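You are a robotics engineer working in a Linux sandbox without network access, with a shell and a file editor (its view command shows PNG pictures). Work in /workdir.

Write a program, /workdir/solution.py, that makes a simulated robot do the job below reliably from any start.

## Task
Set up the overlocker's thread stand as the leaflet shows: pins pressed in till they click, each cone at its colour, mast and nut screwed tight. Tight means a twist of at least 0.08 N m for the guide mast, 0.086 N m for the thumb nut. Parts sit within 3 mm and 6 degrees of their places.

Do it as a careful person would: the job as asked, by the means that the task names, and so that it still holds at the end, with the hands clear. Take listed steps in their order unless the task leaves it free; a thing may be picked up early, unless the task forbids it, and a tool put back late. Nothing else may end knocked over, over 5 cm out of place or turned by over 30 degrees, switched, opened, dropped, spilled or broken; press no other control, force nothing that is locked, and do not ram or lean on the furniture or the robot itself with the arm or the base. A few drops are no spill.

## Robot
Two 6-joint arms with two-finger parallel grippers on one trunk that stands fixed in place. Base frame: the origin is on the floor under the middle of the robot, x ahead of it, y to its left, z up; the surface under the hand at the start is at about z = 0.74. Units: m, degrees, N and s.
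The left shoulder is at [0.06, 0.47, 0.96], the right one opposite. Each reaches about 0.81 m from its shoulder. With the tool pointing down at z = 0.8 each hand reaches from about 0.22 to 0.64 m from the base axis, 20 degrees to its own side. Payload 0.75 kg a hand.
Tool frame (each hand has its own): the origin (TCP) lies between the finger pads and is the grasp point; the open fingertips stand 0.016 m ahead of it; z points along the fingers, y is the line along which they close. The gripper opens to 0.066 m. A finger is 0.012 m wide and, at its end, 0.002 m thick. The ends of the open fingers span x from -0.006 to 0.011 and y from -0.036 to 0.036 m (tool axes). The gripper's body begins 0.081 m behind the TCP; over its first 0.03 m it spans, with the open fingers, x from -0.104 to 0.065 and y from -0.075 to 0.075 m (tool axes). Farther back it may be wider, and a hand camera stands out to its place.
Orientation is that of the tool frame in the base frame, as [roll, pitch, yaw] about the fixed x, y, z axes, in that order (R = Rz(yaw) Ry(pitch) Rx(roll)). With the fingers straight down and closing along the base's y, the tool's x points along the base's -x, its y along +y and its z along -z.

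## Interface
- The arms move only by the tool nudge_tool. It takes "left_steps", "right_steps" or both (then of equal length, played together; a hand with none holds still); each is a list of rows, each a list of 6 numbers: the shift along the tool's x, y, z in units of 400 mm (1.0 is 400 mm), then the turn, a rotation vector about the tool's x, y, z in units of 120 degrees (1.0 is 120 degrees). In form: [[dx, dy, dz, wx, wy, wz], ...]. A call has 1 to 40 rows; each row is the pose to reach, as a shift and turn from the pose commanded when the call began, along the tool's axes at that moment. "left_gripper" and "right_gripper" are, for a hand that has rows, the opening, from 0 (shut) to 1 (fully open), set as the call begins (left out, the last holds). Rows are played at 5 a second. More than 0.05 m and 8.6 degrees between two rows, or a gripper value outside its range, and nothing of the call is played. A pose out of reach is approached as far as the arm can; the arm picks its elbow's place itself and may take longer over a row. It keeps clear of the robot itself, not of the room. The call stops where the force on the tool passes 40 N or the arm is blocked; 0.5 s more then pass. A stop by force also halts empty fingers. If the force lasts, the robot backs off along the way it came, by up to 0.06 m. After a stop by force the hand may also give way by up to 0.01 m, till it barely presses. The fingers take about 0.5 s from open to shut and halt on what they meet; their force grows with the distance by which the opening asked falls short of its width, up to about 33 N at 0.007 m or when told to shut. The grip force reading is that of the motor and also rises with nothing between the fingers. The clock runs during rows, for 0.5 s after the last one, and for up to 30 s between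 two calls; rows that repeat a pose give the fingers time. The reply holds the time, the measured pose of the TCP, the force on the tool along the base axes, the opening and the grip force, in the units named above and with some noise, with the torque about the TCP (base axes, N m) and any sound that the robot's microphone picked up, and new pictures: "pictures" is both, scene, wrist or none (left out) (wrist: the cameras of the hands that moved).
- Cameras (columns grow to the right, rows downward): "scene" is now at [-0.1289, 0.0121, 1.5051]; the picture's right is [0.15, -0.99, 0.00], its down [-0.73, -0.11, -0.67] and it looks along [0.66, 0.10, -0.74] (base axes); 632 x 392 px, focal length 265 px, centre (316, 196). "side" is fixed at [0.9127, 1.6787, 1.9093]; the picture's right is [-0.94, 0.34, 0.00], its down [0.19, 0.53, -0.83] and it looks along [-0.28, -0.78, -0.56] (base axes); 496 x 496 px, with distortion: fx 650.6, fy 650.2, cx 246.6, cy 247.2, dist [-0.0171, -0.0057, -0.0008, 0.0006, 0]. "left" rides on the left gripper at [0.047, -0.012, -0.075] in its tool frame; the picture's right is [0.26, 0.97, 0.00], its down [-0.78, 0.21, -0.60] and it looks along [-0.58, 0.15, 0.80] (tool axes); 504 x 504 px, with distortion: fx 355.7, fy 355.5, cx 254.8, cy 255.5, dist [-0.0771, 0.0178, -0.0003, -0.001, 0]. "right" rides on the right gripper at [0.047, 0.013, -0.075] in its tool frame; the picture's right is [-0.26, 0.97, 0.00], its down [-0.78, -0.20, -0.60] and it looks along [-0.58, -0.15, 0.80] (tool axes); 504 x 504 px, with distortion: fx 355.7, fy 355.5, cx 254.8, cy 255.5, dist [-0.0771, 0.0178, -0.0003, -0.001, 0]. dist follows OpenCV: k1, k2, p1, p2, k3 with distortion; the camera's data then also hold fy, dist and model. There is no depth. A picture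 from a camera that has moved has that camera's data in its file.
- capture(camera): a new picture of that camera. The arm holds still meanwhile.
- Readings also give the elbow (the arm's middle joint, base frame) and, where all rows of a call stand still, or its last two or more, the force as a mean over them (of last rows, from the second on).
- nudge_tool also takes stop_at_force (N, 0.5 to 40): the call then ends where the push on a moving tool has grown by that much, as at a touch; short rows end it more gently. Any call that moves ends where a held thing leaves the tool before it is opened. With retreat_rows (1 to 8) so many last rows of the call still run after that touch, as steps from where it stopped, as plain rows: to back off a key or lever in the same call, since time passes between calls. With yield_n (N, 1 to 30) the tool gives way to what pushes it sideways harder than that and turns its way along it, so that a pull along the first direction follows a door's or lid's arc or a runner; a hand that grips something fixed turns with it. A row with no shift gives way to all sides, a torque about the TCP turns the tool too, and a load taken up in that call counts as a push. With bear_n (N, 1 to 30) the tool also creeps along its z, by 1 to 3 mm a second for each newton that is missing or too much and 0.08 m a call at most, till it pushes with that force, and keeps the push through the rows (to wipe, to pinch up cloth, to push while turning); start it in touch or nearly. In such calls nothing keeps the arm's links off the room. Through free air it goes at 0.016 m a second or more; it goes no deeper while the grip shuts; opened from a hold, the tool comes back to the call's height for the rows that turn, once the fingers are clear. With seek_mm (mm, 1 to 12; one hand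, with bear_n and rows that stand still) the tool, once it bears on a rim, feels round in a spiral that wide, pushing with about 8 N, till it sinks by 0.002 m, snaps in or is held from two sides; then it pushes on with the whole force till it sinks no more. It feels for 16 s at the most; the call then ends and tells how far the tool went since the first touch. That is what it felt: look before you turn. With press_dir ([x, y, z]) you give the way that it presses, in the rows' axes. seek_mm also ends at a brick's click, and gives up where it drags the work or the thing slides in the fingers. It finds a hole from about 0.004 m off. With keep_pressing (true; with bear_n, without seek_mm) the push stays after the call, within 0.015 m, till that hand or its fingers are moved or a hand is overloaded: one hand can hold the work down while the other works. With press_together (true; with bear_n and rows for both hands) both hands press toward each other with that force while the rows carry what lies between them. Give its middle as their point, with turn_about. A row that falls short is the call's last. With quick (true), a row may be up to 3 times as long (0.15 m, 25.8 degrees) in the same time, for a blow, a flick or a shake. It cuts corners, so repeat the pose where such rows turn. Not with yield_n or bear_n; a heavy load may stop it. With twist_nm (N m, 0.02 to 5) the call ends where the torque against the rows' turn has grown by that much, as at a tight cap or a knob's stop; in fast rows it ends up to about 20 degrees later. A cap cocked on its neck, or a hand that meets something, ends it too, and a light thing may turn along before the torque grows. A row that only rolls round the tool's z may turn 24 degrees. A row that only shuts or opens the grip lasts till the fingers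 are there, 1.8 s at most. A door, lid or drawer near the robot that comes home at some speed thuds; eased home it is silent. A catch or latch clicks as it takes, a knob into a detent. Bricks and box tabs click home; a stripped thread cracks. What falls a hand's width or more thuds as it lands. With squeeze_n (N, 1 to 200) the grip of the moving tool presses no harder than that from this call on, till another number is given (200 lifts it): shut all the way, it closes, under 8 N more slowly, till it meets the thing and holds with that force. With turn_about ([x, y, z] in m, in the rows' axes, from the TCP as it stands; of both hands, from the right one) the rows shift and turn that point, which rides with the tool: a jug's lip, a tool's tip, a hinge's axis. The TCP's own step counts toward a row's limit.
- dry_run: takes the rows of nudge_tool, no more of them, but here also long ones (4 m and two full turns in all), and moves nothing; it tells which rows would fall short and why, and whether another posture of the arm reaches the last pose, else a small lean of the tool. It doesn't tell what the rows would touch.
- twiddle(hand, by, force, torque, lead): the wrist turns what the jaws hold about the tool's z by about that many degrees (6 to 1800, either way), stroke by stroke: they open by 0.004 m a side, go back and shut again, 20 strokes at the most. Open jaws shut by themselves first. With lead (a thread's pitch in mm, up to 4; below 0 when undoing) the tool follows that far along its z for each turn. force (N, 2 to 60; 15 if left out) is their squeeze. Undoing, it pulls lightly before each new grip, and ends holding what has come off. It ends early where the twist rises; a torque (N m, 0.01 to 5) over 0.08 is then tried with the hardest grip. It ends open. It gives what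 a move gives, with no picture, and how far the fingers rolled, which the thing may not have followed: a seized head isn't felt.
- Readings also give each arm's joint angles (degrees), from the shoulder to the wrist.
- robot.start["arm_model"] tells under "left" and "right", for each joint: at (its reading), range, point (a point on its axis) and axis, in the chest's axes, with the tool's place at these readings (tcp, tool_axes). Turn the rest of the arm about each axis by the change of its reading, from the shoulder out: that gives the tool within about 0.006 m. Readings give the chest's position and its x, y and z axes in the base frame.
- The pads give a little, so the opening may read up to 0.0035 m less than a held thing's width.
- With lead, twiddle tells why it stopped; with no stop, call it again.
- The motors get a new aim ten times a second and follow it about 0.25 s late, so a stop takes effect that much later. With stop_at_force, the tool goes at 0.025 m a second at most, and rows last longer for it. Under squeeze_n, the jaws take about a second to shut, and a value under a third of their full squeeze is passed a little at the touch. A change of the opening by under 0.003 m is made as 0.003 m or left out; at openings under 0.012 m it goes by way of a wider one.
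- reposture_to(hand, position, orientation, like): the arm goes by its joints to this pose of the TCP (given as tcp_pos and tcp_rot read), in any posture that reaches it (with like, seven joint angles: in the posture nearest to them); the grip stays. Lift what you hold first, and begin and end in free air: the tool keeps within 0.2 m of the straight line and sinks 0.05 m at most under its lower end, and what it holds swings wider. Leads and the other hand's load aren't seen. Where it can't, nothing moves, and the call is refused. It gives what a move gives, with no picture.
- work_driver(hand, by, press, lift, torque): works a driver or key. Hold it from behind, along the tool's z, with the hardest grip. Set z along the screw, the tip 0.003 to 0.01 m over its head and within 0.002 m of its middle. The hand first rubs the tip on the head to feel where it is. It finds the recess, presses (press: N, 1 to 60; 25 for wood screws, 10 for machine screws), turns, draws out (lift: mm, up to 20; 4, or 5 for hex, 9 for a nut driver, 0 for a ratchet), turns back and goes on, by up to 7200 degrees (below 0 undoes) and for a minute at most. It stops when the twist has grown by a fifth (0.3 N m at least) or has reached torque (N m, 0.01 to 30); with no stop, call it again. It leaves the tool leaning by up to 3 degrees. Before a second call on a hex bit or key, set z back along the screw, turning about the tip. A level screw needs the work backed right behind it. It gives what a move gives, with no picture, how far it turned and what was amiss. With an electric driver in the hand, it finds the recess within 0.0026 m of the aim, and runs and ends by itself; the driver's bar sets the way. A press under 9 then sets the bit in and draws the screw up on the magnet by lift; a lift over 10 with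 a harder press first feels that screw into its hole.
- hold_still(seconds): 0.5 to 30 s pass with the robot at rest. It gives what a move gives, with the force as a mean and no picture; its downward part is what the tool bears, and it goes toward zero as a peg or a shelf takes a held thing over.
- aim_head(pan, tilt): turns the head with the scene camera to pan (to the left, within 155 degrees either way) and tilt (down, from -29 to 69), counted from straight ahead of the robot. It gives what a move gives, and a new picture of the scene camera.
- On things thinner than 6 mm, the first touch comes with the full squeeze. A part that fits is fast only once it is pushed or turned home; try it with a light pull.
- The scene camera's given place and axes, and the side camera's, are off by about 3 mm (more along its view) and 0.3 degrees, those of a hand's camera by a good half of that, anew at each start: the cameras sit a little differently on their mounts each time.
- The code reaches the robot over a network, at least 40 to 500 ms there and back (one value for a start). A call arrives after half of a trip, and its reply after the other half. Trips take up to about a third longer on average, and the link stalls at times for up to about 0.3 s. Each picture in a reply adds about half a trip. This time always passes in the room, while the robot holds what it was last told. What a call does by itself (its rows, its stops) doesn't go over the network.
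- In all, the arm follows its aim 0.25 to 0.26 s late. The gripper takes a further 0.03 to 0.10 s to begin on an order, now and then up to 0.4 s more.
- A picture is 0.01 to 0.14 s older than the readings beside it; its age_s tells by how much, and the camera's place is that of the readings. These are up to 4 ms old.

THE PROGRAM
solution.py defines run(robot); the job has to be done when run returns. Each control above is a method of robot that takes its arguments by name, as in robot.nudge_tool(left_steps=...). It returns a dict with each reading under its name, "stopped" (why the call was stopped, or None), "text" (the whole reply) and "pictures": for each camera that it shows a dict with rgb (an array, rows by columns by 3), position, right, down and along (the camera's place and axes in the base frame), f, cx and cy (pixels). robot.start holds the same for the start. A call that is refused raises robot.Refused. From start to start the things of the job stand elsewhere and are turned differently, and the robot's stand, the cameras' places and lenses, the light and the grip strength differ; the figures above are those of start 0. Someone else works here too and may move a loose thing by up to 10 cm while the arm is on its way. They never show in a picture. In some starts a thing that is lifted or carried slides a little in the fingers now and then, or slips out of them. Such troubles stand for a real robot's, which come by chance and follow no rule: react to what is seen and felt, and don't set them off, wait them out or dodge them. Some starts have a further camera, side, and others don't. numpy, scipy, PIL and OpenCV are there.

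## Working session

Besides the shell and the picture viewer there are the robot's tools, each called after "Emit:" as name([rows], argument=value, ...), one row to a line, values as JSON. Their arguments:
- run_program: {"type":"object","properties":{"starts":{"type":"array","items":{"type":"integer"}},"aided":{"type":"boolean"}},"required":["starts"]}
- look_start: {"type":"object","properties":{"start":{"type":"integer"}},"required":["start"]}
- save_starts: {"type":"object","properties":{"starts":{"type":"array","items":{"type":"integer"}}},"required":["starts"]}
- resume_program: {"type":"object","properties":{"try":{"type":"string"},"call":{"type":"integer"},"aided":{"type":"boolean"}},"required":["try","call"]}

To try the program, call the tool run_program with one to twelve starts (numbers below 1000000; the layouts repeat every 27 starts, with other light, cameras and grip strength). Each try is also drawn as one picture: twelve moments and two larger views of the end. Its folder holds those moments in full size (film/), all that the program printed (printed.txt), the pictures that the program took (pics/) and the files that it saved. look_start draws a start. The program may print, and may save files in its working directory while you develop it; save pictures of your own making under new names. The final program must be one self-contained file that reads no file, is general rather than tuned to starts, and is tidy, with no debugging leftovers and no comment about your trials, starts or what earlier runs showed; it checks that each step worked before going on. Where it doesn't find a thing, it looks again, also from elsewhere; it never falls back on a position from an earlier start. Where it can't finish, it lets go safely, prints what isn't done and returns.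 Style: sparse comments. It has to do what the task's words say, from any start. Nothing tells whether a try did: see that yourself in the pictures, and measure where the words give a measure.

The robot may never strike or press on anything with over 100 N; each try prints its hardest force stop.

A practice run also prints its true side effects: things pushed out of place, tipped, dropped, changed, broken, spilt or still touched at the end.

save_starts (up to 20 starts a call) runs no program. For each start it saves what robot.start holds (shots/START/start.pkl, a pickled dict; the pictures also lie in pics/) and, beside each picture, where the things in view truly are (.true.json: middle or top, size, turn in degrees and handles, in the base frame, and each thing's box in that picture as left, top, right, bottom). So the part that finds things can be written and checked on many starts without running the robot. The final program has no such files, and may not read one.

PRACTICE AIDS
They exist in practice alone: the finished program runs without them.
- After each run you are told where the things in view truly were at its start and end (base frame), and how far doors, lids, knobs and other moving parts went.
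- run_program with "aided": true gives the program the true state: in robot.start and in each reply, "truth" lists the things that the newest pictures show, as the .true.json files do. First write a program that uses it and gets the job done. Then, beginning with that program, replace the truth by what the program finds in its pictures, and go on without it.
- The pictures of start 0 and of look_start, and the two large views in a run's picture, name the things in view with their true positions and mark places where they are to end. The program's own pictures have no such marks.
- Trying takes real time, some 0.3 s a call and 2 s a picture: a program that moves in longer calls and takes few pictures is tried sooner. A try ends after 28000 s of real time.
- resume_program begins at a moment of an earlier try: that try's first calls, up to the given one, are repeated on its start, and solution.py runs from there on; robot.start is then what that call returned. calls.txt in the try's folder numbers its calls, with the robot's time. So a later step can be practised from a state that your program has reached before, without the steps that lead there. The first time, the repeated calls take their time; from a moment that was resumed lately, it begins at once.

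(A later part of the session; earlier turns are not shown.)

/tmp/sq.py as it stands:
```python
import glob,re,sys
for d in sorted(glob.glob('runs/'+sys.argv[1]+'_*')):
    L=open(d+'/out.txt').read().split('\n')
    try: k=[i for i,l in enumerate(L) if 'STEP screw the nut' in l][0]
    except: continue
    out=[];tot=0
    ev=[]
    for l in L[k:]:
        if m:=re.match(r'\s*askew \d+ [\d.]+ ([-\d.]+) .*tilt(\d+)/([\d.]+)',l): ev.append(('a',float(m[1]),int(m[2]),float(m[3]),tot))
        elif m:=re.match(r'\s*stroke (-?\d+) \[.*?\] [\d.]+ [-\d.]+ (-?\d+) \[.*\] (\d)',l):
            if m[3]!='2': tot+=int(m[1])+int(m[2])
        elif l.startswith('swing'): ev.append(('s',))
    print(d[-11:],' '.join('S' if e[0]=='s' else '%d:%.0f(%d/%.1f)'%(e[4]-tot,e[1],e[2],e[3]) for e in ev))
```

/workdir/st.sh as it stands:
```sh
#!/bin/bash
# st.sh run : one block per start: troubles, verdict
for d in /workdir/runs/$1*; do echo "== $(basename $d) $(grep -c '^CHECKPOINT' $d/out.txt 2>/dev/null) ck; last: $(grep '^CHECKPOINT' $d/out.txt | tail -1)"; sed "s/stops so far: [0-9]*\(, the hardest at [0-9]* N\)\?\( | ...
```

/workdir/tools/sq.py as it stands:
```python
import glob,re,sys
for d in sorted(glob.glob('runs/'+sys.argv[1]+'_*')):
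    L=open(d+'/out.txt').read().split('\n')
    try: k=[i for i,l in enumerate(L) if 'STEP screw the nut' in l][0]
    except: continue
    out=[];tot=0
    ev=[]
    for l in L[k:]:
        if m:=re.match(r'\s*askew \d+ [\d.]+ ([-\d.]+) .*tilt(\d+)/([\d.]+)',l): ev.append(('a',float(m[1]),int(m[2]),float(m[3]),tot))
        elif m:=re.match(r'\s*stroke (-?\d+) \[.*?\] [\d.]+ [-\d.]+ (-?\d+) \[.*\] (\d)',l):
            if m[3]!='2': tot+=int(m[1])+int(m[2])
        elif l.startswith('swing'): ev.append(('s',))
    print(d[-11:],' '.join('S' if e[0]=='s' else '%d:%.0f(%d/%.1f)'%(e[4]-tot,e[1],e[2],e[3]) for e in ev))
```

Emit:
run_program(starts=[108,84,85,86,87,88,89,90], aided=true)

```text
start 108: the program ran to its end; ended at 2349 s after 1005 calls; force stops 0; side effects: none; picture: runs/071_start108/film.png
truly, at the start (base frame, m): stand base middle [0.416, 0.091, 0.756], turned -89.0 degrees; cone holder middle [0.255, 0.361, 0.757], turned 75.0 degrees; overlock cone middle [0.638, -0.231, 0.792], turned 67.0 degrees; cone holder middle [0.59, 0.125, 0.757], turned -62.0 degrees; overlock cone middle [0.37, -0.193, 0.792], turned -140.0 degrees; cone holder middle [0.271, 0.171, 0.757], turned -123.0 degrees; overlock cone middle [0.393, -0.352, 0.792], turned 162.0 degrees; cone holder middle [0.264, -0.054, 0.757], turned 76.0 degrees; overlock cone middle [0.516, -0.202, 0.792], turned 60.0 degrees; thread guide middle [0.368, 0.443, 0.753], turned -85.0 degrees; spool pin middle [0.52, 0.47, 0.791], turned -62.0 degrees; spool pin middle [0.539, 0.435, 0.791], turned -62.0 degrees; spool pin middle [0.557, 0.399, 0.791], turned -62.0 degrees; spool pin middle [0.576, 0.364, 0.791], turned -62.0 degrees; guide mast middle [0.598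, 0.322, 0.858], turned -62.0 degrees; thumb nut middle [0.274, -0.198, 0.75], turned 167.0 degrees
truly, at the end (base frame, m): stand base middle [0.377, 0.131, 0.756], turned -79.0 degrees; cone holder middle [0.383, 0.022, 0.775], turned -112.0 degrees; overlock cone middle [0.34, 0.234, 0.814], turned 147.0 degrees; overlock cone middle [0.354, 0.164, 0.814], turned 14.0 degrees; overlock cone middle [0.369, 0.093, 0.814], turned 69.0 degrees; overlock cone middle [0.383, 0.023, 0.814], turned 88.0 degrees; thread guide middle [0.392, 0.134, 0.964], turned -78.0 degrees; guide mast middle [0.418, 0.139, 0.87], turned -129.0 degrees; thumb nut middle [0.418, 0.139, 0.98], turned -144.0 degrees; guide rest middle [0.361, 0.386, 0.746], turned -99.0 degrees

start 84: the program ran to its end; ended at 2465 s after 1078 calls; force stops 0; side effects: none; picture: runs/071_start84/film.png
truly, at the start (base frame, m): stand base middle [0.539, -0.063, 0.756], turned 9.0 degrees; cone holder middle [0.326, 0.114, 0.757], turned -89.0 degrees; overlock cone middle [0.59, -0.354, 0.792], turned 111.0 degrees; cone holder middle [0.324, -0.019, 0.757], turned -161.0 degrees; overlock cone middle [0.448, -0.266, 0.792], turned 163.0 degrees; cone holder middle [0.329, -0.158, 0.757], turned 95.0 degrees; overlock cone middle [0.441, -0.416, 0.792], turned -177.0 degrees; cone holder middle [0.325, -0.258, 0.757], turned -11.0 degrees; overlock cone middle [0.59, -0.253, 0.792], turned -53.0 degrees; thread guide middle [0.463, 0.215, 0.76], turned -68.0 degrees; spool pin middle [0.61, 0.282, 0.791], turned -85.0 degrees; spool pin middle [0.613, 0.242, 0.791], turned -85.0 degrees; spool pin middle [0.617, 0.203, 0.791], turned -85.0 degrees; spool pin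 middle [0.62, 0.163, 0.791], turned -85.0 degrees; guide mast middle [0.625, 0.115, 0.858], turned -85.0 degrees; thumb nut middle [0.349, -0.462, 0.75], turned -126.0 degrees
truly, at the end (base frame, m): stand base middle [0.423, -0.003, 0.756], turned 20.0 degrees; cone holder middle [0.463, -0.006, 0.775], turned -34.0 degrees; overlock cone middle [0.328, -0.055, 0.814], turned 165.0 degrees; cone holder middle [0.328, -0.056, 0.775], turned -167.0 degrees; overlock cone middle [0.395, -0.029, 0.814], turned 117.0 degrees; overlock cone middle [0.464, -0.006, 0.814], turned 111.0 degrees; cone holder middle [0.531, 0.018, 0.775], turned 21.0 degrees; overlock cone middle [0.532, 0.019, 0.814], turned 61.0 degrees; thread guide middle [0.418, 0.011, 0.964], turned 19.0 degrees; guide mast middle [0.409, 0.036, 0.87], turned -88.0 degrees; thumb nut middle [0.409, 0.036, 0.98], turned 157.0 degrees

start 85: the program ran to its end; ended at 2382 s after 1010 calls; force stops 0; side effects: none; picture: runs/071_start85/film.png
truly, at the start (base frame, m): stand base middle [0.461, 0.079, 0.756], turned -92.0 degrees; cone holder middle [0.261, 0.267, 0.757], turned -80.0 degrees; overlock cone middle [0.492, -0.275, 0.792], turned 64.0 degrees; cone holder middle [0.592, 0.192, 0.757], turned -89.0 degrees; overlock cone middle [0.313, -0.109, 0.792], turned -146.0 degrees; cone holder middle [0.24, 0.174, 0.757], turned 133.0 degrees; overlock cone middle [0.374, -0.347, 0.792], turned 134.0 degrees; cone holder middle [0.316, 0.005, 0.757], turned 166.0 degrees; overlock cone middle [0.425, -0.133, 0.792], turned -61.0 degrees; thread guide middle [0.381, 0.402, 0.758], turned -88.0 degrees; spool pin middle [0.529, 0.451, 0.791], turned -97.0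 degrees; spool pin middle [0.525, 0.412, 0.791], turned -97.0 degrees; spool pin middle [0.52, 0.372, 0.791], turned -97.0 degrees; spool pin middle [0.515, 0.332, 0.791], turned -97.0 degrees; guide mast middle [0.51, 0.285, 0.858], turned -97.0 degrees; thumb nut middle [0.365, -0.217, 0.75], turned 124.0 degrees
truly, at the end (base frame, m): stand base middle [0.369, 0.097, 0.756], turned -75.0 degrees; overlock cone middle [0.324, 0.197, 0.814], turned 0.0 degrees; overlock cone middle [0.343, 0.127, 0.814], turned -168.0 degrees; overlock cone middle [0.364, 0.058, 0.814], turned 25.0 degrees; overlock cone middle [0.381, -0.011, 0.814], turned -41.0 degrees; thread guide middle [0.384, 0.101, 0.964], turned -75.0 degrees; guide mast middle [0.409, 0.107, 0.87], turned -125.0 degrees; thumb nut middle [0.409, 0.107, 0.98], turned -24.0 degrees; guide rest middle [0.374, 0.402, 0.746], turned -88.0 degrees; pin block middle [0.517, 0.365, 0.754], turned -97.0 degrees

start 86: the program ran to its end; ended at 2356 s after 918 calls; force stops 0; side effects: none; picture: runs/071_start86/film.png
truly, at the start (base frame, m): stand base middle [0.388, 0.072, 0.756], turned -88.0 degrees; cone holder middle [0.268, 0.082, 0.757], turned -63.0 degrees; overlock cone middle [0.557, -0.255, 0.792], turned -1.0 degrees; cone holder middle [0.584, 0.199, 0.757], turned -125.0 degrees; overlock cone middle [0.45, -0.157, 0.792], turned -113.0 degrees; cone holder middle [0.606, 0.061, 0.757], turned 113.0 degrees; overlock cone middle [0.424, -0.322, 0.792], turned -116.0 degrees; cone holder middle [0.252, -0.219, 0.757], turned -178.0 degrees; overlock cone middle [0.584, -0.043, 0.792], turned 28.0 degrees; thread guide middle [0.308, 0.374, 0.746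], turned -98.0 degrees; spool pin middle [0.528, 0.482, 0.791], turned -85.0 degrees; spool pin middle [0.532, 0.442, 0.791], turned -85.0 degrees; spool pin middle [0.536, 0.403, 0.791], turned -85.0 degrees; spool pin middle [0.54, 0.363, 0.791], turned -85.0 degrees; guide mast middle [0.544, 0.315, 0.858], turned -85.0 degrees; thumb nut middle [0.28, -0.098, 0.75], turned 85.0 degrees
truly, at the end (base frame, m): stand base middle [0.368, 0.119, 0.756], turned -79.0 degrees; overlock cone middle [0.333, 0.222, 0.814], turned 51.0 degrees; overlock cone middle [0.346, 0.153, 0.814], turned -12.0 degrees; cone holder middle [0.332, 0.222, 0.775], turned -5.0 degrees; overlock cone middle [0.358, 0.08, 0.814], turned -15.0 degrees; cone holder middle [0.372, 0.01, 0.775], turned 117.0 degrees; overlock cone middle [0.372, 0.011, 0.814], turned 32.0 degrees; thread guide middle [0.383, 0.122, 0.964], turned -78.0 degrees; guide mast middle [0.409, 0.127, 0.87], turned -103.0 degrees; thumb nut middle [0.409, 0.127, 0.98], turned 105.0 degrees; guide rest middle [0.379, 0.405, 0.746], turned -90.0 degrees

start 87: the program ran to its end; ended at 1862 s after 732 calls; force stops 0; side effects: none; picture: runs/071_start87/film.png
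truly, at the start (base frame, m): stand base middle [0.418, -0.093, 0.756], turned -93.0 degrees; cone holder middle [0.286, 0.068, 0.757], turned 18.0 degrees; overlock cone middle [0.547, -0.411, 0.792], turned 78.0 degrees; cone holder middle [0.577, 0.029, 0.757], turned 54.0 degrees; overlock cone middle [0.484, -0.299, 0.792], turned 171.0 degrees; cone holder middle [0.299, -0.287, 0.757], turned 4.0 degrees; overlock cone middle [0.375, -0.428, 0.792], turned -81.0 degrees; cone holder middle [0.59, -0.19, 0.757], turned 14.0 degrees; overlock cone middle [0.572, -0.271, 0.792], turned 93.0 degrees; thread guide middle [0.318, 0.318, 0.752], turned 37.0 degrees; spool pin middle [0.573, 0.359, 0.791], turned -102.0 degrees; spool pin middle [0.565, 0.32, 0.791], turned -102.0 degrees; spool pin middle [0.556, 0.281, 0.791], turned -102.0 degrees; spool pin middle [0.548, 0.241, 0.791], turned -102.0 degrees; guide mast middle [0.538, 0.195, 0.858], turned -102.0 degrees; thumb nut middle [0.249, -0.118, 0.75], turned 84.0 degrees
truly, at the end (base frame, m): stand base middle [0.294, -0.072, 0.756], turned -69.0 degrees; cone holder middle [0.267, -0.043, 0.775], turned -158.0 degrees; overlock cone middle [0.547, -0.411, 0.792], turned 78.0 degrees; cone holder middle [0.317, -0.178, 0.775], turned -40.0 degrees; overlock cone middle [0.595, -0.513, 0.792], turned 134.0 degrees; cone holder middle [0.36, -0.269, 0.762], turned -121.0 degrees; overlock cone middle [0.439, -0.561, 0.792], turned -68.0 degrees; cone holder middle [0.291, -0.112, 0.775], turned 53.0 degrees; overlock cone middle [0.572, -0.271, 0.792], turned 93.0 degrees; thread guide middle [0.318, 0.318, 0.752], turned 37.0 degrees; spool pin middle [0.266, -0.043, 0.79], turned 175.0 degrees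; spool pin middle [0.241, 0.024, 0.789], turned 163.0 degrees; spool pin middle [0.292, -0.111, 0.789], turned 160.0 degrees; spool pin middle [0.317, -0.178, 0.789], turned 149.0 degrees; guide mast middle [0.333, -0.057, 0.87], turned -149.0 degrees; thumb nut middle [0.534, -0.634, 0.75], turned -154.0 degrees

start 88: the program ran to its end; ended at 2106 s after 940 calls; force stops 0; side effects: none; picture: runs/071_start88/film.png
truly, at the start (base frame, m): stand base middle [0.439, -0.045, 0.756], turned -91.0 degrees; cone holder middle [0.592, 0.091, 0.757], turned -34.0 degrees; overlock cone middle [0.518, -0.355, 0.792], turned -103.0 degrees; cone holder middle [0.556, -0.071, 0.757], turned 52.0 degrees; overlock cone middle [0.348, -0.258, 0.792], turned 42.0 degrees; cone holder middle [0.283, -0.033, 0.757], turned 71.0 degrees; overlock cone middle [0.436, -0.407, 0.792], turned -97.0 degrees; cone holder middle [0.321, -0.379, 0.757], turned -174.0 degrees; overlock cone middle [0.595, -0.187, 0.792], turned 95.0 degrees; thread guide middle [0.317, 0.351, 0.75], turned 130.0 degrees; spool pin middle [0.516, 0.366, 0.791], turned -66.0 degrees; spool pin middle [0.533, 0.329, 0.791], turned -66.0 degrees; spool pin middle [0.549, 0.293, 0.791], turned -66.0 degrees; spool pin middle [0.565, 0.256, 0.791], turned -66.0 degrees; guide mast middle [0.585, 0.212, 0.858], turned -66.0 degrees; thumb nut middle [0.246, -0.271, 0.75], turned 147.0 degrees
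truly, at the end (base frame, m): stand base middle [0.32, 0.055, 0.756], turned -64.0 degrees; cone holder middle [0.26, 0.146, 0.775], turned -134.0 degrees; overlock cone middle [0.259, 0.146, 0.814], turned -46.0 degrees; overlock cone middle [0.291, 0.081, 0.814], turned 169.0 degrees; overlock cone middle [0.322, 0.017, 0.814], turned -27.0 degrees; cone holder middle [0.352, -0.049, 0.775], turned -106.0 degrees; overlock cone middle [0.353, -0.048, 0.814], turned 119.0 degrees; thread guide middle [0.334, 0.062, 0.964], turned -65.0 degrees; guide mast middle [0.358, 0.073, 0.87], turned -119.0 degrees; thumb nut middle [0.358, 0.073, 0.98], turned -32.0 degrees; guide rest middle [0.378, 0.314, 0.746], turned -104.0 degrees

start 89: the program ran to its end; ended at 3060 s after 1211 calls; force stops 0; side effects: none; picture: runs/071_start89/film.png
truly, at the start (base frame, m): stand base middle [0.466, -0.127, 0.756], turned -91.0 degrees; cone holder middle [0.32, -0.276, 0.757], turned -33.0 degrees; overlock cone middle [0.664, -0.454, 0.792], turned -147.0 degrees; cone holder middle [0.336, -0.108, 0.757], turned -7.0 degrees; overlock cone middle [0.414, -0.373, 0.792], turned -174.0 degrees; cone holder middle [0.624, -0.09, 0.757], turned 25.0 degrees; overlock cone middle [0.457, -0.528, 0.792], turned 124.0 degrees; cone holder middle [0.621, -0.26, 0.757], turned 147.0 degrees; overlock cone middle [0.546, -0.405, 0.792], turned -118.0 degrees; thread guide middle [0.452, 0.268, 0.752], turned -76.0 degrees; spool pin middle [0.623, 0.291, 0.791], turned -90.0 degrees; spool pin middle [0.623, 0.251, 0.791], turned -90.0 degrees; spool pin middle [0.623, 0.211, 0.791], turned -90.0 degrees; spool pin middle [0.624, 0.171, 0.791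], turned -90.0 degrees; guide mast middle [0.624, 0.123, 0.858], turned -90.0 degrees; thumb nut middle [0.339, -0.404, 0.75], turned -140.0 degrees
truly, at the end (base frame, m): stand base middle [0.402, 0.072, 0.756], turned -45.0 degrees; cone holder middle [0.365, 0.086, 0.775], turned -158.0 degrees; overlock cone middle [0.314, 0.136, 0.814], turned -167.0 degrees; cone holder middle [0.314, 0.136, 0.775], turned 69.0 degrees; overlock cone middle [0.366, 0.086, 0.814], turned 67.0 degrees; cone holder middle [0.467, -0.015, 0.775], turned 63.0 degrees; overlock cone middle [0.417, 0.035, 0.814], turned 69.0 degrees; cone holder middle [0.416, 0.035, 0.775], turned 153.0 degrees; overlock cone middle [0.468, -0.015, 0.814], turned -74.0 degrees; thread guide middle [0.413, 0.083, 0.964], turned -44.0 degrees; guide mast middle [0.431, 0.102, 0.87], turned -86.0 degrees; thumb nut middle [0.431, 0.102, 0.98], turned 130.0 degrees

start 90: the program ran to its end; ended at 2480 s after 1111 calls; force stops 0; side effects: none; picture: runs/071_start90/film.png
truly, at the start (base frame, m): stand base middle [0.542, 0.031, 0.756], turned -83.0 degrees; cone holder middle [0.347, 0.198, 0.757], turned -145.0 degrees; overlock cone middle [0.697, -0.258, 0.792], turned 100.0 degrees; cone holder middle [0.344, 0.0, 0.757], turned -110.0 degrees; overlock cone middle [0.47, -0.213, 0.792], turned -68.0 degrees; cone holder middle [0.386, -0.101, 0.757], turned 59.0 degrees; overlock cone middle [0.399, -0.37, 0.792], turned -133.0 degrees; cone holder middle [0.363, -0.232, 0.757], turned 156.0 degrees; overlock cone middle [0.588, -0.269, 0.792], turned -177.0 degrees; thread guide middle [0.323, 0.386, 0.746], turned 98.0 degrees; spool pin middle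 [0.654, 0.437, 0.791], turned -102.0 degrees; spool pin middle [0.646, 0.398, 0.791], turned -102.0 degrees; spool pin middle [0.637, 0.358, 0.791], turned -102.0 degrees; spool pin middle [0.629, 0.319, 0.791], turned -102.0 degrees; guide mast middle [0.619, 0.272, 0.858], turned -102.0 degrees; thumb nut middle [0.306, -0.111, 0.75], turned -54.0 degrees
truly, at the end (base frame, m): stand base middle [0.38, 0.075, 0.756], turned -55.0 degrees; cone holder middle [0.347, 0.095, 0.775], turned -55.0 degrees; overlock cone middle [0.304, 0.156, 0.814], turned 117.0 degrees; overlock cone middle [0.346, 0.096, 0.814], turned 43.0 degrees; cone holder middle [0.305, 0.154, 0.775], turned -31.0 degrees; overlock cone middle [0.389, 0.037, 0.814], turned 27.0 degrees; cone holder middle [0.429, -0.022, 0.775], turned -138.0 degrees; overlock cone middle [0.429, -0.022, 0.814], turned -128.0 degrees; thread guide middle [0.393, 0.085, 0.964], turned -55.0 degrees; guide mast middle [0.414, 0.1, 0.87], turned -156.0 degrees; thumb nut middle [0.414, 0.1, 0.98], turned 15.0 degrees; guide rest middle [0.429, 0.355, 0.746], turned -90.0 degrees
```

```bash
cd /workdir; cp -r src bak/src_071; ./st.sh 071 210 16; python3 tools/sq.py 071 | cut -c1-60,100-260
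```

```text
== 071_start108 20 ck; last: CHECKPOINT nutT 1000 2344.8
TROUBLE put holder 2 of 4 in its place : the holder is not where it was @ mount/fetch/pick/grasp 371
DONE 2344.8
JUDGE h0,1,0/0 h-0,-1,0/0 h-0,1,0/0 h0,-0,0/0 m-0,-0,0/0 c-0,-1,-0/0 c-1,-0,-0/0 c-0,1,-0/0 c-1,1,-0/0 p-0,-1,0/0 p0,-0,0/0 p-0,1,0/0 p0,1,0/0 g-0,0,-0/0y1 n-0,-0,-0/0
== 071_start84 21 ck; last: CHECKPOINT nutT 1071 2458.1
TROUBLE bring the base into reach : the base is not where it was @ shift_base/drag 71
TROUBLE put cone 3 of 4 in its place : the place of the green cone is not where it was @ mount/thread 714
DONE 2458.1
JUDGE h1,-0,0/0 h1,-1,0/0 h0,-1,0/0 h1,-1,0/0 m0,-1,0/0 c1,-0,-0/0 c1,1,-0/0 c2,-1,-0/0 c2,-1,-0/0 p1,-0,0/0 p-0,-1,0/0 p-0,-1,0/0 p0,-1,0/0 g0,-0,-0/0y-1 n0,-1,-0/0
== 071_start85 20 ck; last: CHECKPOINT nutT 1003 2375.3
TROUBLE put holder 3 of 4 in its place : the holder is not where it was @ mount/fetch/pick/grasp 450
DONE 2375.3
JUDGE h0,-1,0/0 h1,-0,0/0 h0,-1,0/0 h-1,-1,0/0 m1,-1,0/0 c-0,-2,-0/0 c0,-1,-0/0 c0,1,-0/0 c-1,-0,-0/0 p0,-1,0/0 p0,-1,0/0 p0,0,0/0 p1,-0,0/0 g0,1,-0/0y0 n1,-1,-0/0
== 071_start86 20 ck; last: CHECKPOINT nutT 913 2350.6
TROUBLE put holder 1 of 4 in its place : the holder is not where it was @ mount/fetch/pick/grasp 294
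DONE 2350.6
JUDGE h-1,-1,0/0 h-1,1,0/0 h0,0,0/0 h-0,-1,0/0 m-0,-0,0/0 c0,1,-0/0 c-2,1,-0/0 c0,-1,-0/0 c-1,-1,-0/0 p-1,1,1/0 p-1,-0,0/0 p-0,-0,1/0 p-0,-1,0/0 g-0,0,-0/0y1 n-0,-0,-0/0
== 071_start87 17 ck; last: CHECKPOINT rec726 726 1831.9
    HEARD 32 stopped in row 7 (left hand): the held thing left the tool
TROUBLE bring the base into reach : the holder has slipped out of the fingers @ shift_base/set_aside/pick/line/follow/play/<genexpr>/send 33
    HEARD 423 heard: thud | stopped in row 8 (right hand): the held thing left the tool
TROUBLE put holder 1 of 4 in its place : the holder has slipped out of the fingers @ mount/thread/bring/move/follow/play/<genexpr>/send 424
TROUBLE put holder 4 of 4 in its place : no holder can be taken to its place @ mount/fetch 627
TROUBLE put holder 4 of 4 in its place : no holder can be taken to its place @ mount/fetch 667
TROUBLE put holder 4 of 4 in its place : no holder can be taken to its place @ mount/fetch 686
TROUBLE put holder 4 of 4 in its place : no holder can be taken to its place @ mount/fetch 706
TROUBLE put holder 4 of 4 in its place : no holder can be taken to its place @ mount/fetch 726
GIVEUP
JUDGE h-1,1,0/0 h-1,-1,0/0 h100,7,-13/110 h0,-1,0/0 m-0,-0,0/0 c299,131,-22/0 c412,139,-22/0 c400,-24,-22/0 c177,204,-22/0 p-1,0,1/0 p-1,1,0/0 p-0,0,0/0 p-1,-1,0/0 g-355,147,-212/9y106 n611,-19,-230/0
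== 071_start88 19 ck; last: CHECKPOINT nutT 933 2099.1
DONE 2099.1
JUDGE h-0,2,0/0 h-0,1,0/0 h-1,-0,0/0 h-0,-1,0/0 m0,0,0/0 c-1,1,-0/0 c-0,1,-0/0 c-1,1,-0/0 c-1,1,-0/0 p-1,1,1/0 p-1,0,0/0 p-1,-0,0/0 p-0,-1,0/0 g-0,1,-0/0y-1 n0,0,-0/0
== 071_start89 21 ck; last: CHECKPOINT nutT 1204 3051.1
TROUBLE put cone 2 of 4 in its place : the green cone is not where it was @ mount/fetch/pick/grasp 768
    HEARD 914 stopped in row 5 (left hand): the held thing left the tool
TROUBLE put guide 1 of 1 in its place : the guide has slipped out of the fingers @ mount/fetch/pick/line/follow/play/<genexpr>/send 915
DONE 3051.1
JUDGE h-0,-0,0/0 h1,-1,0/0 h-1,0,0/0 h0,-0,0/0 m-1,-0,0/0 c1,-1,-0/0 c1,0,-0/0 c1,0,-0/0 c0,1,-0/0 p1,-1,1/0 p0,-0,0/0 p0,-0,0/0 p-0,-0,0/0 g-0,1,-0/0y1 n-1,-0,-0/0
== 071_start90 19 ck; last: CHECKPOINT nutT 1106 2475.1
DONE 2475.1
JUDGE h1,0,0/0 h-1,-0,0/0 h0,-0,0/0 h-0,1,0/0 m-1,0,0/0 c-2,0,-0/0 c-1,0,-0/0 c0,2,-0/0 c-0,1,-0/0 p-0,1,1/0 p-0,1,0/0 p-0,-1,0/0 p0,-0,0/0 g-1,1,-0/0y0 n-1,0,-0/0
71_start108 -2186:1(7/4.7) -1893:2(7/6.3) -1425:2(7/6.4) -95/3.5) S -491:-2(3/3.9) -293:-2(2/2.1) S -293:1(2/3.6) -96:1(1/1.4) 0:1(0/0.7)
071_start84 -2148:1(7/6.3) -1680:1(7/6.2) -1213:1(7/6.2) -742.7) -286:-1(2/1.4) S -286:1(2/1.6) -89:-0(0/0.2) 0:-0(0/0.4)
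071_start85 -2180:-0(6/4.5) -1918:-0(6/6.4) -1450:-0(6/6.1) 9(3/2.8) S -514:-3(3/2.6) S -514:1(3/2.8) -316:0(2/2.0) -119:0(1/0.6) 0:-0(0/1.4)
071_start86 -2230:-0(7/4.8) -1932:0(7/5.9) -1480:-0(7/5.9) -(4/4.0) -399:1(3/2.3) -202:1(1/0.6) -4:1(0/0.0) 0:1(0/0.4)
071_start88 -2239:1(6/5.2) -1881:1(6/6.1) -1414:1(6/6.3) -944.2) -265:-1(2/1.7) S -265:1(2/2.7) -68:-0(0/0.5) 0:-0(0/0.3)
071_start89 -2159:-1(6/6.5) -1691:-1(6/6.0) -1228:-1(6/5.1) 4(3/3.8) S -506:-18(3/5.5) S -506:2(3/4.4) -262:1(2/1.0) -64:0(0/0.6) 0:0(0/0.6)
071_start90 -2136:1(6/4.0) -1938:1(6/6.8) -1470:1(6/6.9) -104/2.2) S -535:2(4/0.9) -337:1(2/3.2) -140:1(1/3.4) 0:0(0/1.9)
```

View /workdir/runs/071_start87/film.png

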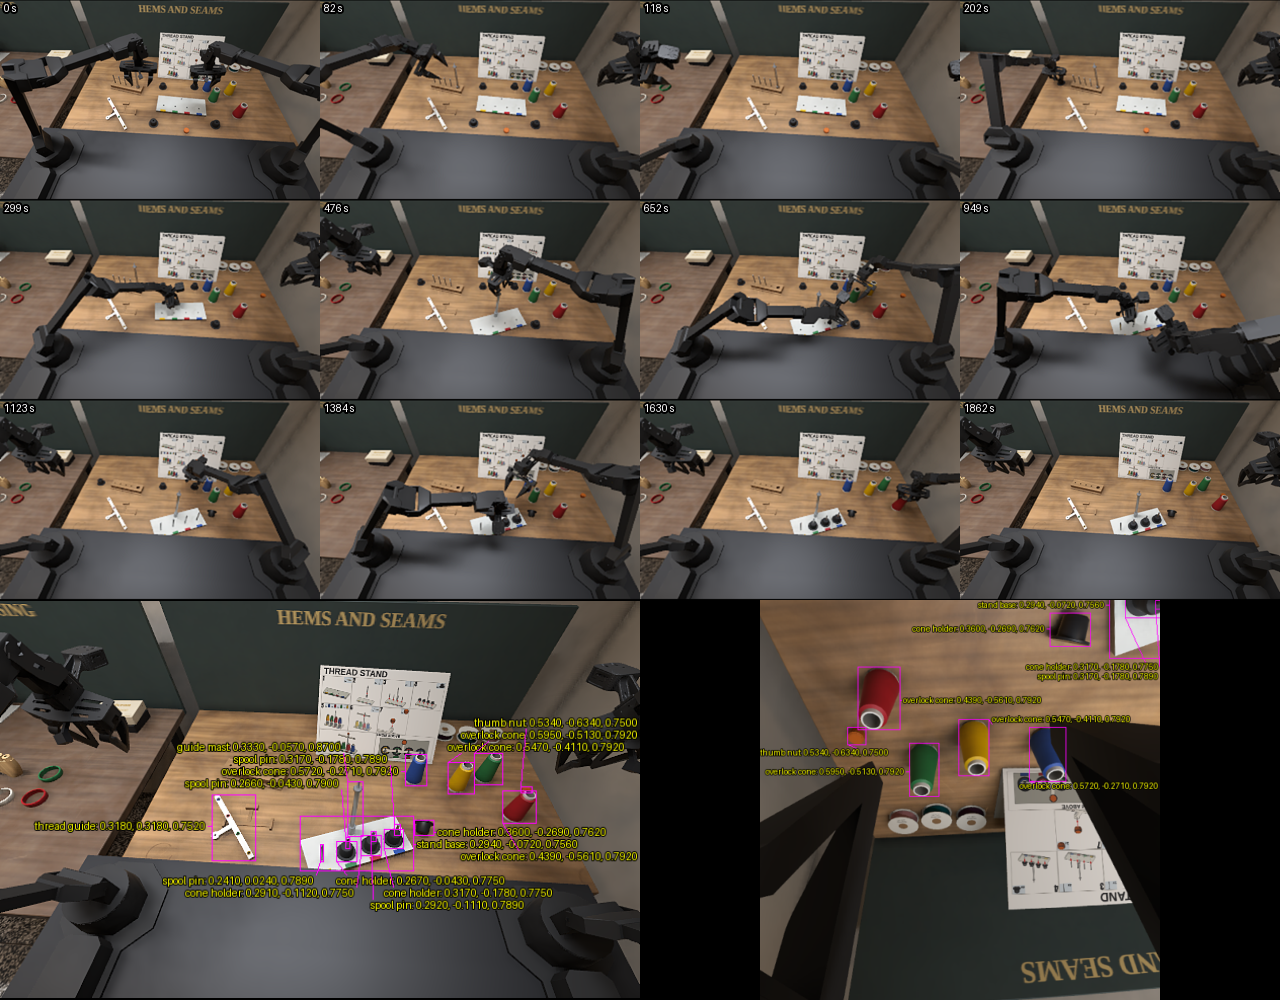

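```bash
cd /workdir && cat src/i_handle.py | grep -v '#D$' | sed -n 1,260p
```

```text
# ---------------------------------------------------------------- picking and placing


class Handler(Room):
    """Picks parts up and sets them down."""

    def choose(self, part, target, arms=None):
        """The cheapest way to take a part to a target pose: cost, arm and grip."""
        how, best = HANDLING[part.kind], (np.inf, None, None)
        pose = part.pose.moved(UP * 0.004 * part.lying)
        for arm in arms or self.arms:
            here, there = self.space(arm, touch=[part], alone=True), self.space(arm, without=[part], alone=True)
            for cost, grip in sorted(grips(part), key=first):
                if cost < best[0]:
                    extra, tool = best_turn(here, part.kind, grip, pose, how.lift)
                    if target and cost + extra < best[0]:
                        extra += best_turn(there, part.kind, grip, target, how.drop + 0.02)[0]
                    if cost + extra < best[0]:
                        best = cost + extra, arm, pose.inv() @ tool
        return best

    def choose_end(self, pin):
        """A pin is alike at both ends, so one that lies may be stood up either way."""
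        cost, pose = self.choose(pin, None)[0], pin.pose
        pin.pose = pose @ Pose(UP * LENGTH["pin"], rx(np.pi))
        if cost < self.choose(pin, None)[0] + 2:
            pin.pose = pose

    def post(self, arm, points, other=None, opening=OPEN, without=(), pitch=45 * RAD, distance=0.19):
        """Takes a hand to where its camera sees the points well. Returns whether there is such a place."""
        screens = np.vstack([self.balls(*without), self.other_balls(arm)])
        pose = self.space(arm).viewpoint(points, distance, opening, screens, other, pitch)
        if pose:
            self.move(arm, pose, opening)
        return bool(pose)

    def post_watcher(self, arm, point, across):
        """Lets the other hand watch a point that the arm works at, across the line from an eye. Returns that hand, or None."""
        near = [p for p in self.parts if p is arm.held or p.kind == "guide" or norm((p.pose.p - point)[:2]) < 0.012]
        points, watcher = point + np.outer([-0.005, 0.005, 0.015], UP), self.other(arm)
        return watcher if self.post(watcher, points, across, OPEN, [self.base, *near], 30 * RAD) else None

    def grasp(self, arm, part, grip, squeeze):
        """Looks at a part from near by, and shuts the fingers on it."""
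        how, views = HANDLING[part.kind], []
        ready = grip.moved(-grip.axis * APPROACH)
        self.go_home(self.other(arm))
        if part.kind in (*RODS, "guide") or part.fallen:
            points = part.pose(np.linspace(grip(PAD), grip(PAD) - UP * min(0.04, how.height), 3))
            if self.post(arm, points, (part.pose @ ready)(arm.mount.p), OPEN, [part], 35 * RAD):
                views += self.look(arm)
        self.move(arm, part.pose @ ready, how.opening)
        views += self.look(arm)
        fit = locate(part, views, 0.01)
        if not fit or fit.share < 0.45 or not part.has_colour(views):
            raise Trouble(f"the {part} is not where it was")
        part.pose = fit.pose
        tool = part.pose @ grip
        if part.lying:
            tool.p[2] += max(TABLE + 0.001 - tool(FINGER)[:, 2].min(), 0)
        self.close_in(arm, tool)
        self.grip(arm, 0, 15 if squeeze < 8 else 7, squeeze_n=squeeze)
        if abs(arm.opening + 0.001 - part.width(grip(PAD)[2])) > 0.004:
            self.release(arm, how.opening)
            raise Trouble(f"the {part} is not in the fingers")
        arm.held, arm.hold = part, arm.pose().inv() @ part.pose
        arm.hold.p[1] -= arm.hold(grip(PAD))[1]

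    def pick(self, arm, part, grip):
        how = HANDLING[part.kind]
        self.grasp(arm, part, grip, how.squeeze)
        self.line(arm, arm.pose().moved((part.pose.axis if part.kind in RODS and not part.fallen else UP) * how.lift), 0.008)

    def stand_up(self, mast):
        """Takes the lying mast near its top, so loosely that it swings upright as it is lifted, and stands it on the table."""
        options, heading = [], np.arctan2(mast.pose.axis[1], mast.pose.axis[0])
        for arm in self.arms:
            space = self.space(arm, touch=[mast], alone=True)
            for neck, way, tilt, cant, share in product((0.145, 0.18), (0, np.pi), range(-56, 57, 8), range(-30, 31, 10), (0, 0.5, 1)):
                point, R = mast.pose(UP * neck) - UP * 0.001, tool_axes(heading + way, tilt * RAD)
                tool = Pose(point, turn(mast.pose.axis * cant * RAD) @ R) @ Pose(-PAD)
                top = Pose(point + share * (mast.pose.p - point) + UP * (neck + 0.02), R) @ Pose(-PAD)
                cost = space.cost([tool, tool @ Pose(-UP * APPROACH), top], 0.036) + 3 * (R[:, 0] @ mast.pose.axis > 0) + 30 * neck
                options.append((cost + (tilt / 30) ** 2 + (cant / 15) ** 2 + abs(share - 0.5), arm, neck, tool, top))
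        cost, arm, neck, tool, top = min(options, key=first)
        if cost == np.inf:
            self.make_room(mast)
            raise Trouble("the fallen mast can't be taken up")
        self.grasp(arm, mast, mast.pose.inv() @ tool, 4)
        if self.line(arm, top, 0.005):
            self.line(arm, top, 0.005)
        self.grip(arm, 0, 7, squeeze_n=200)
        mast.pose = Pose(arm.pose()(PAD) - UP * neck)
        arm.hold = arm.pose().inv() @ mast.pose
        watcher = self.other(arm)
        posted = self.post(watcher, mast.pose(np.outer([0, 0.04, 0.09], UP)), arm.camera().p, OPEN, [mast], 25 * RAD, 0.25)
        if self.measure_hold(arm, self.glance(arm, [arm, posted and watcher])).share < 0.4:
            raise Trouble("the mast is not to be seen in the fingers")
        self.put_away(arm)

    def close_in(self, arm, tool, point=PAD):
        for back in (0.022, 0.009):
            self.line(arm, tool.moved(-tool.axis * back), 0.008)
        if self.creep(arm, point, tool(point), tool.axis) < -0.004:
            self.line(arm, tool.moved(-tool.axis * APPROACH))
            raise Trouble("something is in the fingers' way")

    def release(self, arm, opening):
        arm.held = None
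        self.grip(arm, opening, 3)
        tool = arm.pose()
        self.line(arm, tool.moved(-tool.axis * APPROACH))

    def anchor(self, view, arm, kind):
        """A hand's view of the arm's work, shifted so that it sees the seat for a kind of part in its known place."""
        eye = view.arm
        if eye is not arm:
            side = np.sign(arm.pose().inv()(eye.camera().p)[1])
            view = view.without(arm.pose()((FINGER[:12] + [0, arm.opening / 2, 0]) * [1, side, 1]), 0.001)
        model = {"guide": mast_model, "nut": stud_model}.get(kind)
        pose = self.base.pose @ Pose(STUD) if model else self.base.pose
        clear = view.without(arm.held.balls()[:, :3], 0.004) if arm.held and kind != "guide" else view
        fit = Fit(model or self.unhidden(self.base), [clear], pose, np.r_[[0.0015] * 3, [0.001] * 3], (6, 3, 2.5))
        if fit.count > 12 and fit.share > 0.3:
            eye.drift = pose @ fit.pose.inv()
        if eye.drift:
            view.pose, view.anchored = eye.drift @ view.pose, True
        return view

    def peek(self, arm):
        """The hand steps aside to see past the part that it holds. Returns the views that it gets."""
        tool, space, load = arm.pose(), self.space(arm), arm.held.balls(arm.hold)
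        sides = [tool.moved(tool.R @ [-0.012, y, 0] * [1, 1, 0] + UP * 0.005) for y in (-0.045, 0.045)]
        cost, side = min([(space.cost([side], arm.opening) + max(0.01 - space.gap(arm.solve(side), arm.opening, load), 0) * 1e3, side)
                          for side in sides if arm.solve(side) is not None], key=first, default=(np.inf, None))
        if cost > 20:
            return []
        self.line(arm, side)
        view = self.glance(arm, [arm], arm.held.kind)[0].without(arm.held.balls()[:, :3], 0.005)
        self.line(arm, tool)
        return [view]

    def glance(self, arm, eyes, kind=None):
        return [self.anchor(view, arm, kind) for view in self.look(*filter(None, eyes))]

    def measure_hold(self, arm, views):
        """Finds how the held part lies in the fingers: it may have slid, or swung about their closing line."""
        part, tool, views = arm.held, arm.pose(), [view.carried(arm) for view in views]
        pivot = tool.R[:, 1]
        about, step = swing(part.pose, tool(PAD), pivot), 0.001 / max(HANDLING[part.kind].height, 0.04)
        changes = lattice((about, 8 * step, step), (slide(unit(cross(pivot, UP))), 0.003, 0.001),
                          (Z, 0.008, 0.002), (slide(pivot), 0.002, 0.001))

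        def fitted(guess):
            return Fit(part.model, views, guess, np.r_[[0.003] * 3, [0.05] * 3], (4, 3, 2.5))

        fit, moved = fitted(part.pose), fitted(search(part.model, views, part.pose, changes)[0])
        fit = moved if moved.count > 1.04 * fit.count else fit
        if fit.share < 0.5:
            guesses = [Pose(tool(PAD), turn(pivot * a)) @ Pose(-tool(PAD)) @ part.pose for a in np.arange(-96, 97, 4) * RAD]
            found = [search(part.model, views, guess, lattice((swing(guess, tool(PAD), pivot), 2 * RAD, step),
                                                              (slide(guess.axis), 0.024, 0.003),
                                                              (slide(cross(pivot, guess.axis)), 0.004, 0.002))) for guess in guesses]
            wide = fitted(search(part.model, views, max(found, key=lambda f: f[1])[0], changes)[0])
            fit = wide if wide.share > max(0.45, 1.3 * fit.share) and wide.count > fit.count else fit
        if fit.share > 0.35:
            part.pose, arm.hold = fit.pose, tool.inv() @ fit.pose
        return fit

    def measure_lean(self, arm, pin, views):
        """A pin has some play in its hole."""
        views = [view.without(arm.held.balls()[:, :3], 0.005) for view in views] + self.peek(arm)
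        model, leans = pin.above(0.016), lattice((ROLL, 0.05, 0.008), (PITCH, 0.05, 0.008))
        upright = Pose(pin.pose.p, self.base.pose.R)
        fit = Fit(model, views, search(model, views, upright, leans)[0], np.r_[[0.0003] * 3, [0.03] * 3], (3, 2.5))
        if fit.count <= 12:
            raise Trouble("the pin is not to be seen")
        return fit.pose

    def bring(self, arm, target, height):
        """Carries the held part to a height over the target, and returns the target turned to suit the hand."""
        space = self.space(arm, alone=True)
        space.least = 0.002
        cost, tool = best_turn(space, arm.held.kind, arm.hold.inv(), target, height)
        if cost == np.inf:
            raise Trouble(f"the {arm.held} can't be brought to its place")
        self.move(arm, tool.moved(UP * height))
        return tool @ arm.hold

    def thread(self, arm, seat, pin=None):
        """Lowers the held part into or over its place, far enough to be guided by it.

        Returns the seat's pose and the hand that has watched."""
        part, kind, how = arm.held, arm.held.kind, HANDLING[arm.held.kind]
        target = self.bring(arm, self.base.pose @ seat, how.drop + 0.022)
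        entry, tries = target.moved(UP * how.drop), 0
        watcher = self.post_watcher(arm, entry.p, arm.camera().p)

        def over(height):
            self.line(arm, entry.moved(UP * height) @ arm.hold.inv(), 0.008)

        for _ in range(7):
            views = self.glance(arm, [arm, watcher], kind)
            if watcher and not any(view.anchored for view in views):
                raise Trouble(f"the place of the {part} is not where it was")
            if self.measure_hold(arm, views).share < 0.25:
                part.slot = None
                raise Trouble(f"the {part} is not to be seen in the fingers")
            if part.pose.lean > 15 * RAD:
                raise Trouble(f"the {part} has swung in the fingers")
            if part.pose.lean > 4 * RAD:
                over(0.022)
                continue
            if pin:
                entry.p = self.measure_lean(arm, pin, views)(UP * 0.09)
            elif kind == "guide" and not views[0].anchored:
                self.peek(arm)
                self.measure_hold(arm, views := self.glance(arm, [arm, watcher], kind))
            blind = kind == "mast" or kind == "pin" and not shown(views[0], part.pose.p)
            if watcher and (blind or tries) and self.post_watcher(arm, entry.p, views[1].pose.p):
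                views += self.glance(arm, [watcher], kind)
                if blind and level(views[1].pose.p - entry.p) @ level(views[2].pose.p - entry.p) < 0.8:
                    del views[0]
                self.measure_hold(arm, views)
            over(0.012)
            if self.enter(arm, watcher, entry.p + rz(2.4 * tries) @ [0.0007 * np.sqrt(max(tries - 1, 0)), 0, 0]):
                return target, watcher
            tries += 1
            self.hover(arm, entry.p)
        raise Trouble(f"the {part} won't go into its place")

    def hover(self, arm, entry):
        """Lifts the held part straight up till it is clear of the entry."""
        self.line(arm, arm.pose().moved(UP * (entry[2] + 0.022 - arm.held.pose.p[2])), 0.008)

    def enter(self, arm, watcher, entry):
        """Feels whether the held part's foot gets past the entry, then looks that it has not just given way in the fingers."""
        part = arm.held
        depth = self.creep(arm, arm.hold.p, entry, -UP, 0.004, part.kind != "cone")
        if not 0.0027 < depth < 0.011:
            return False
        if part.kind in ("pin", "cone"):
            return True
        self.shift(arm, UP * (depth - min(HANDLING[part.kind].drop - 0.005, 0.009)), 3)
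        self.measure_hold(arm, self.glance(arm, [arm, watcher], part.kind))
        return entry[2] - part.pose.p[2] > 0.0035

    def lower(self, arm, target):
        """Lowers the held part to the target."""
        self.line(arm, arm.pose().moved(target.p + UP * 0.009 - arm.held.pose.p), 0.006, learn=False)
        self.creep(arm, arm.hold.p, target.p + UP * 0.001, -UP, fine=arm.held.kind == "cone")

    def plan_aside(self, part, target, keep_off=False):
        """The best free spot on the table from which a part can be taken to the target: cost, arm, grip and spot."""
        home, best = part.pose, (np.inf, None, None, None)
        for yaw in target.yaw + np.array([0, -0.8, 0.8]) if part.kind == "guide" else [home.yaw]:
            points, room = self.spots(part, yaw, keep_off)
            rough = (np.maximum(0.04 - room, 0) / 0.012) ** 2
            rough += (np.maximum(np.min([norm((points - arm.shoulder)[:, :2]) for arm in self.arms], 0) - 0.56, 0) / 0.02) ** 2
            for place in home.p, target.p:
```

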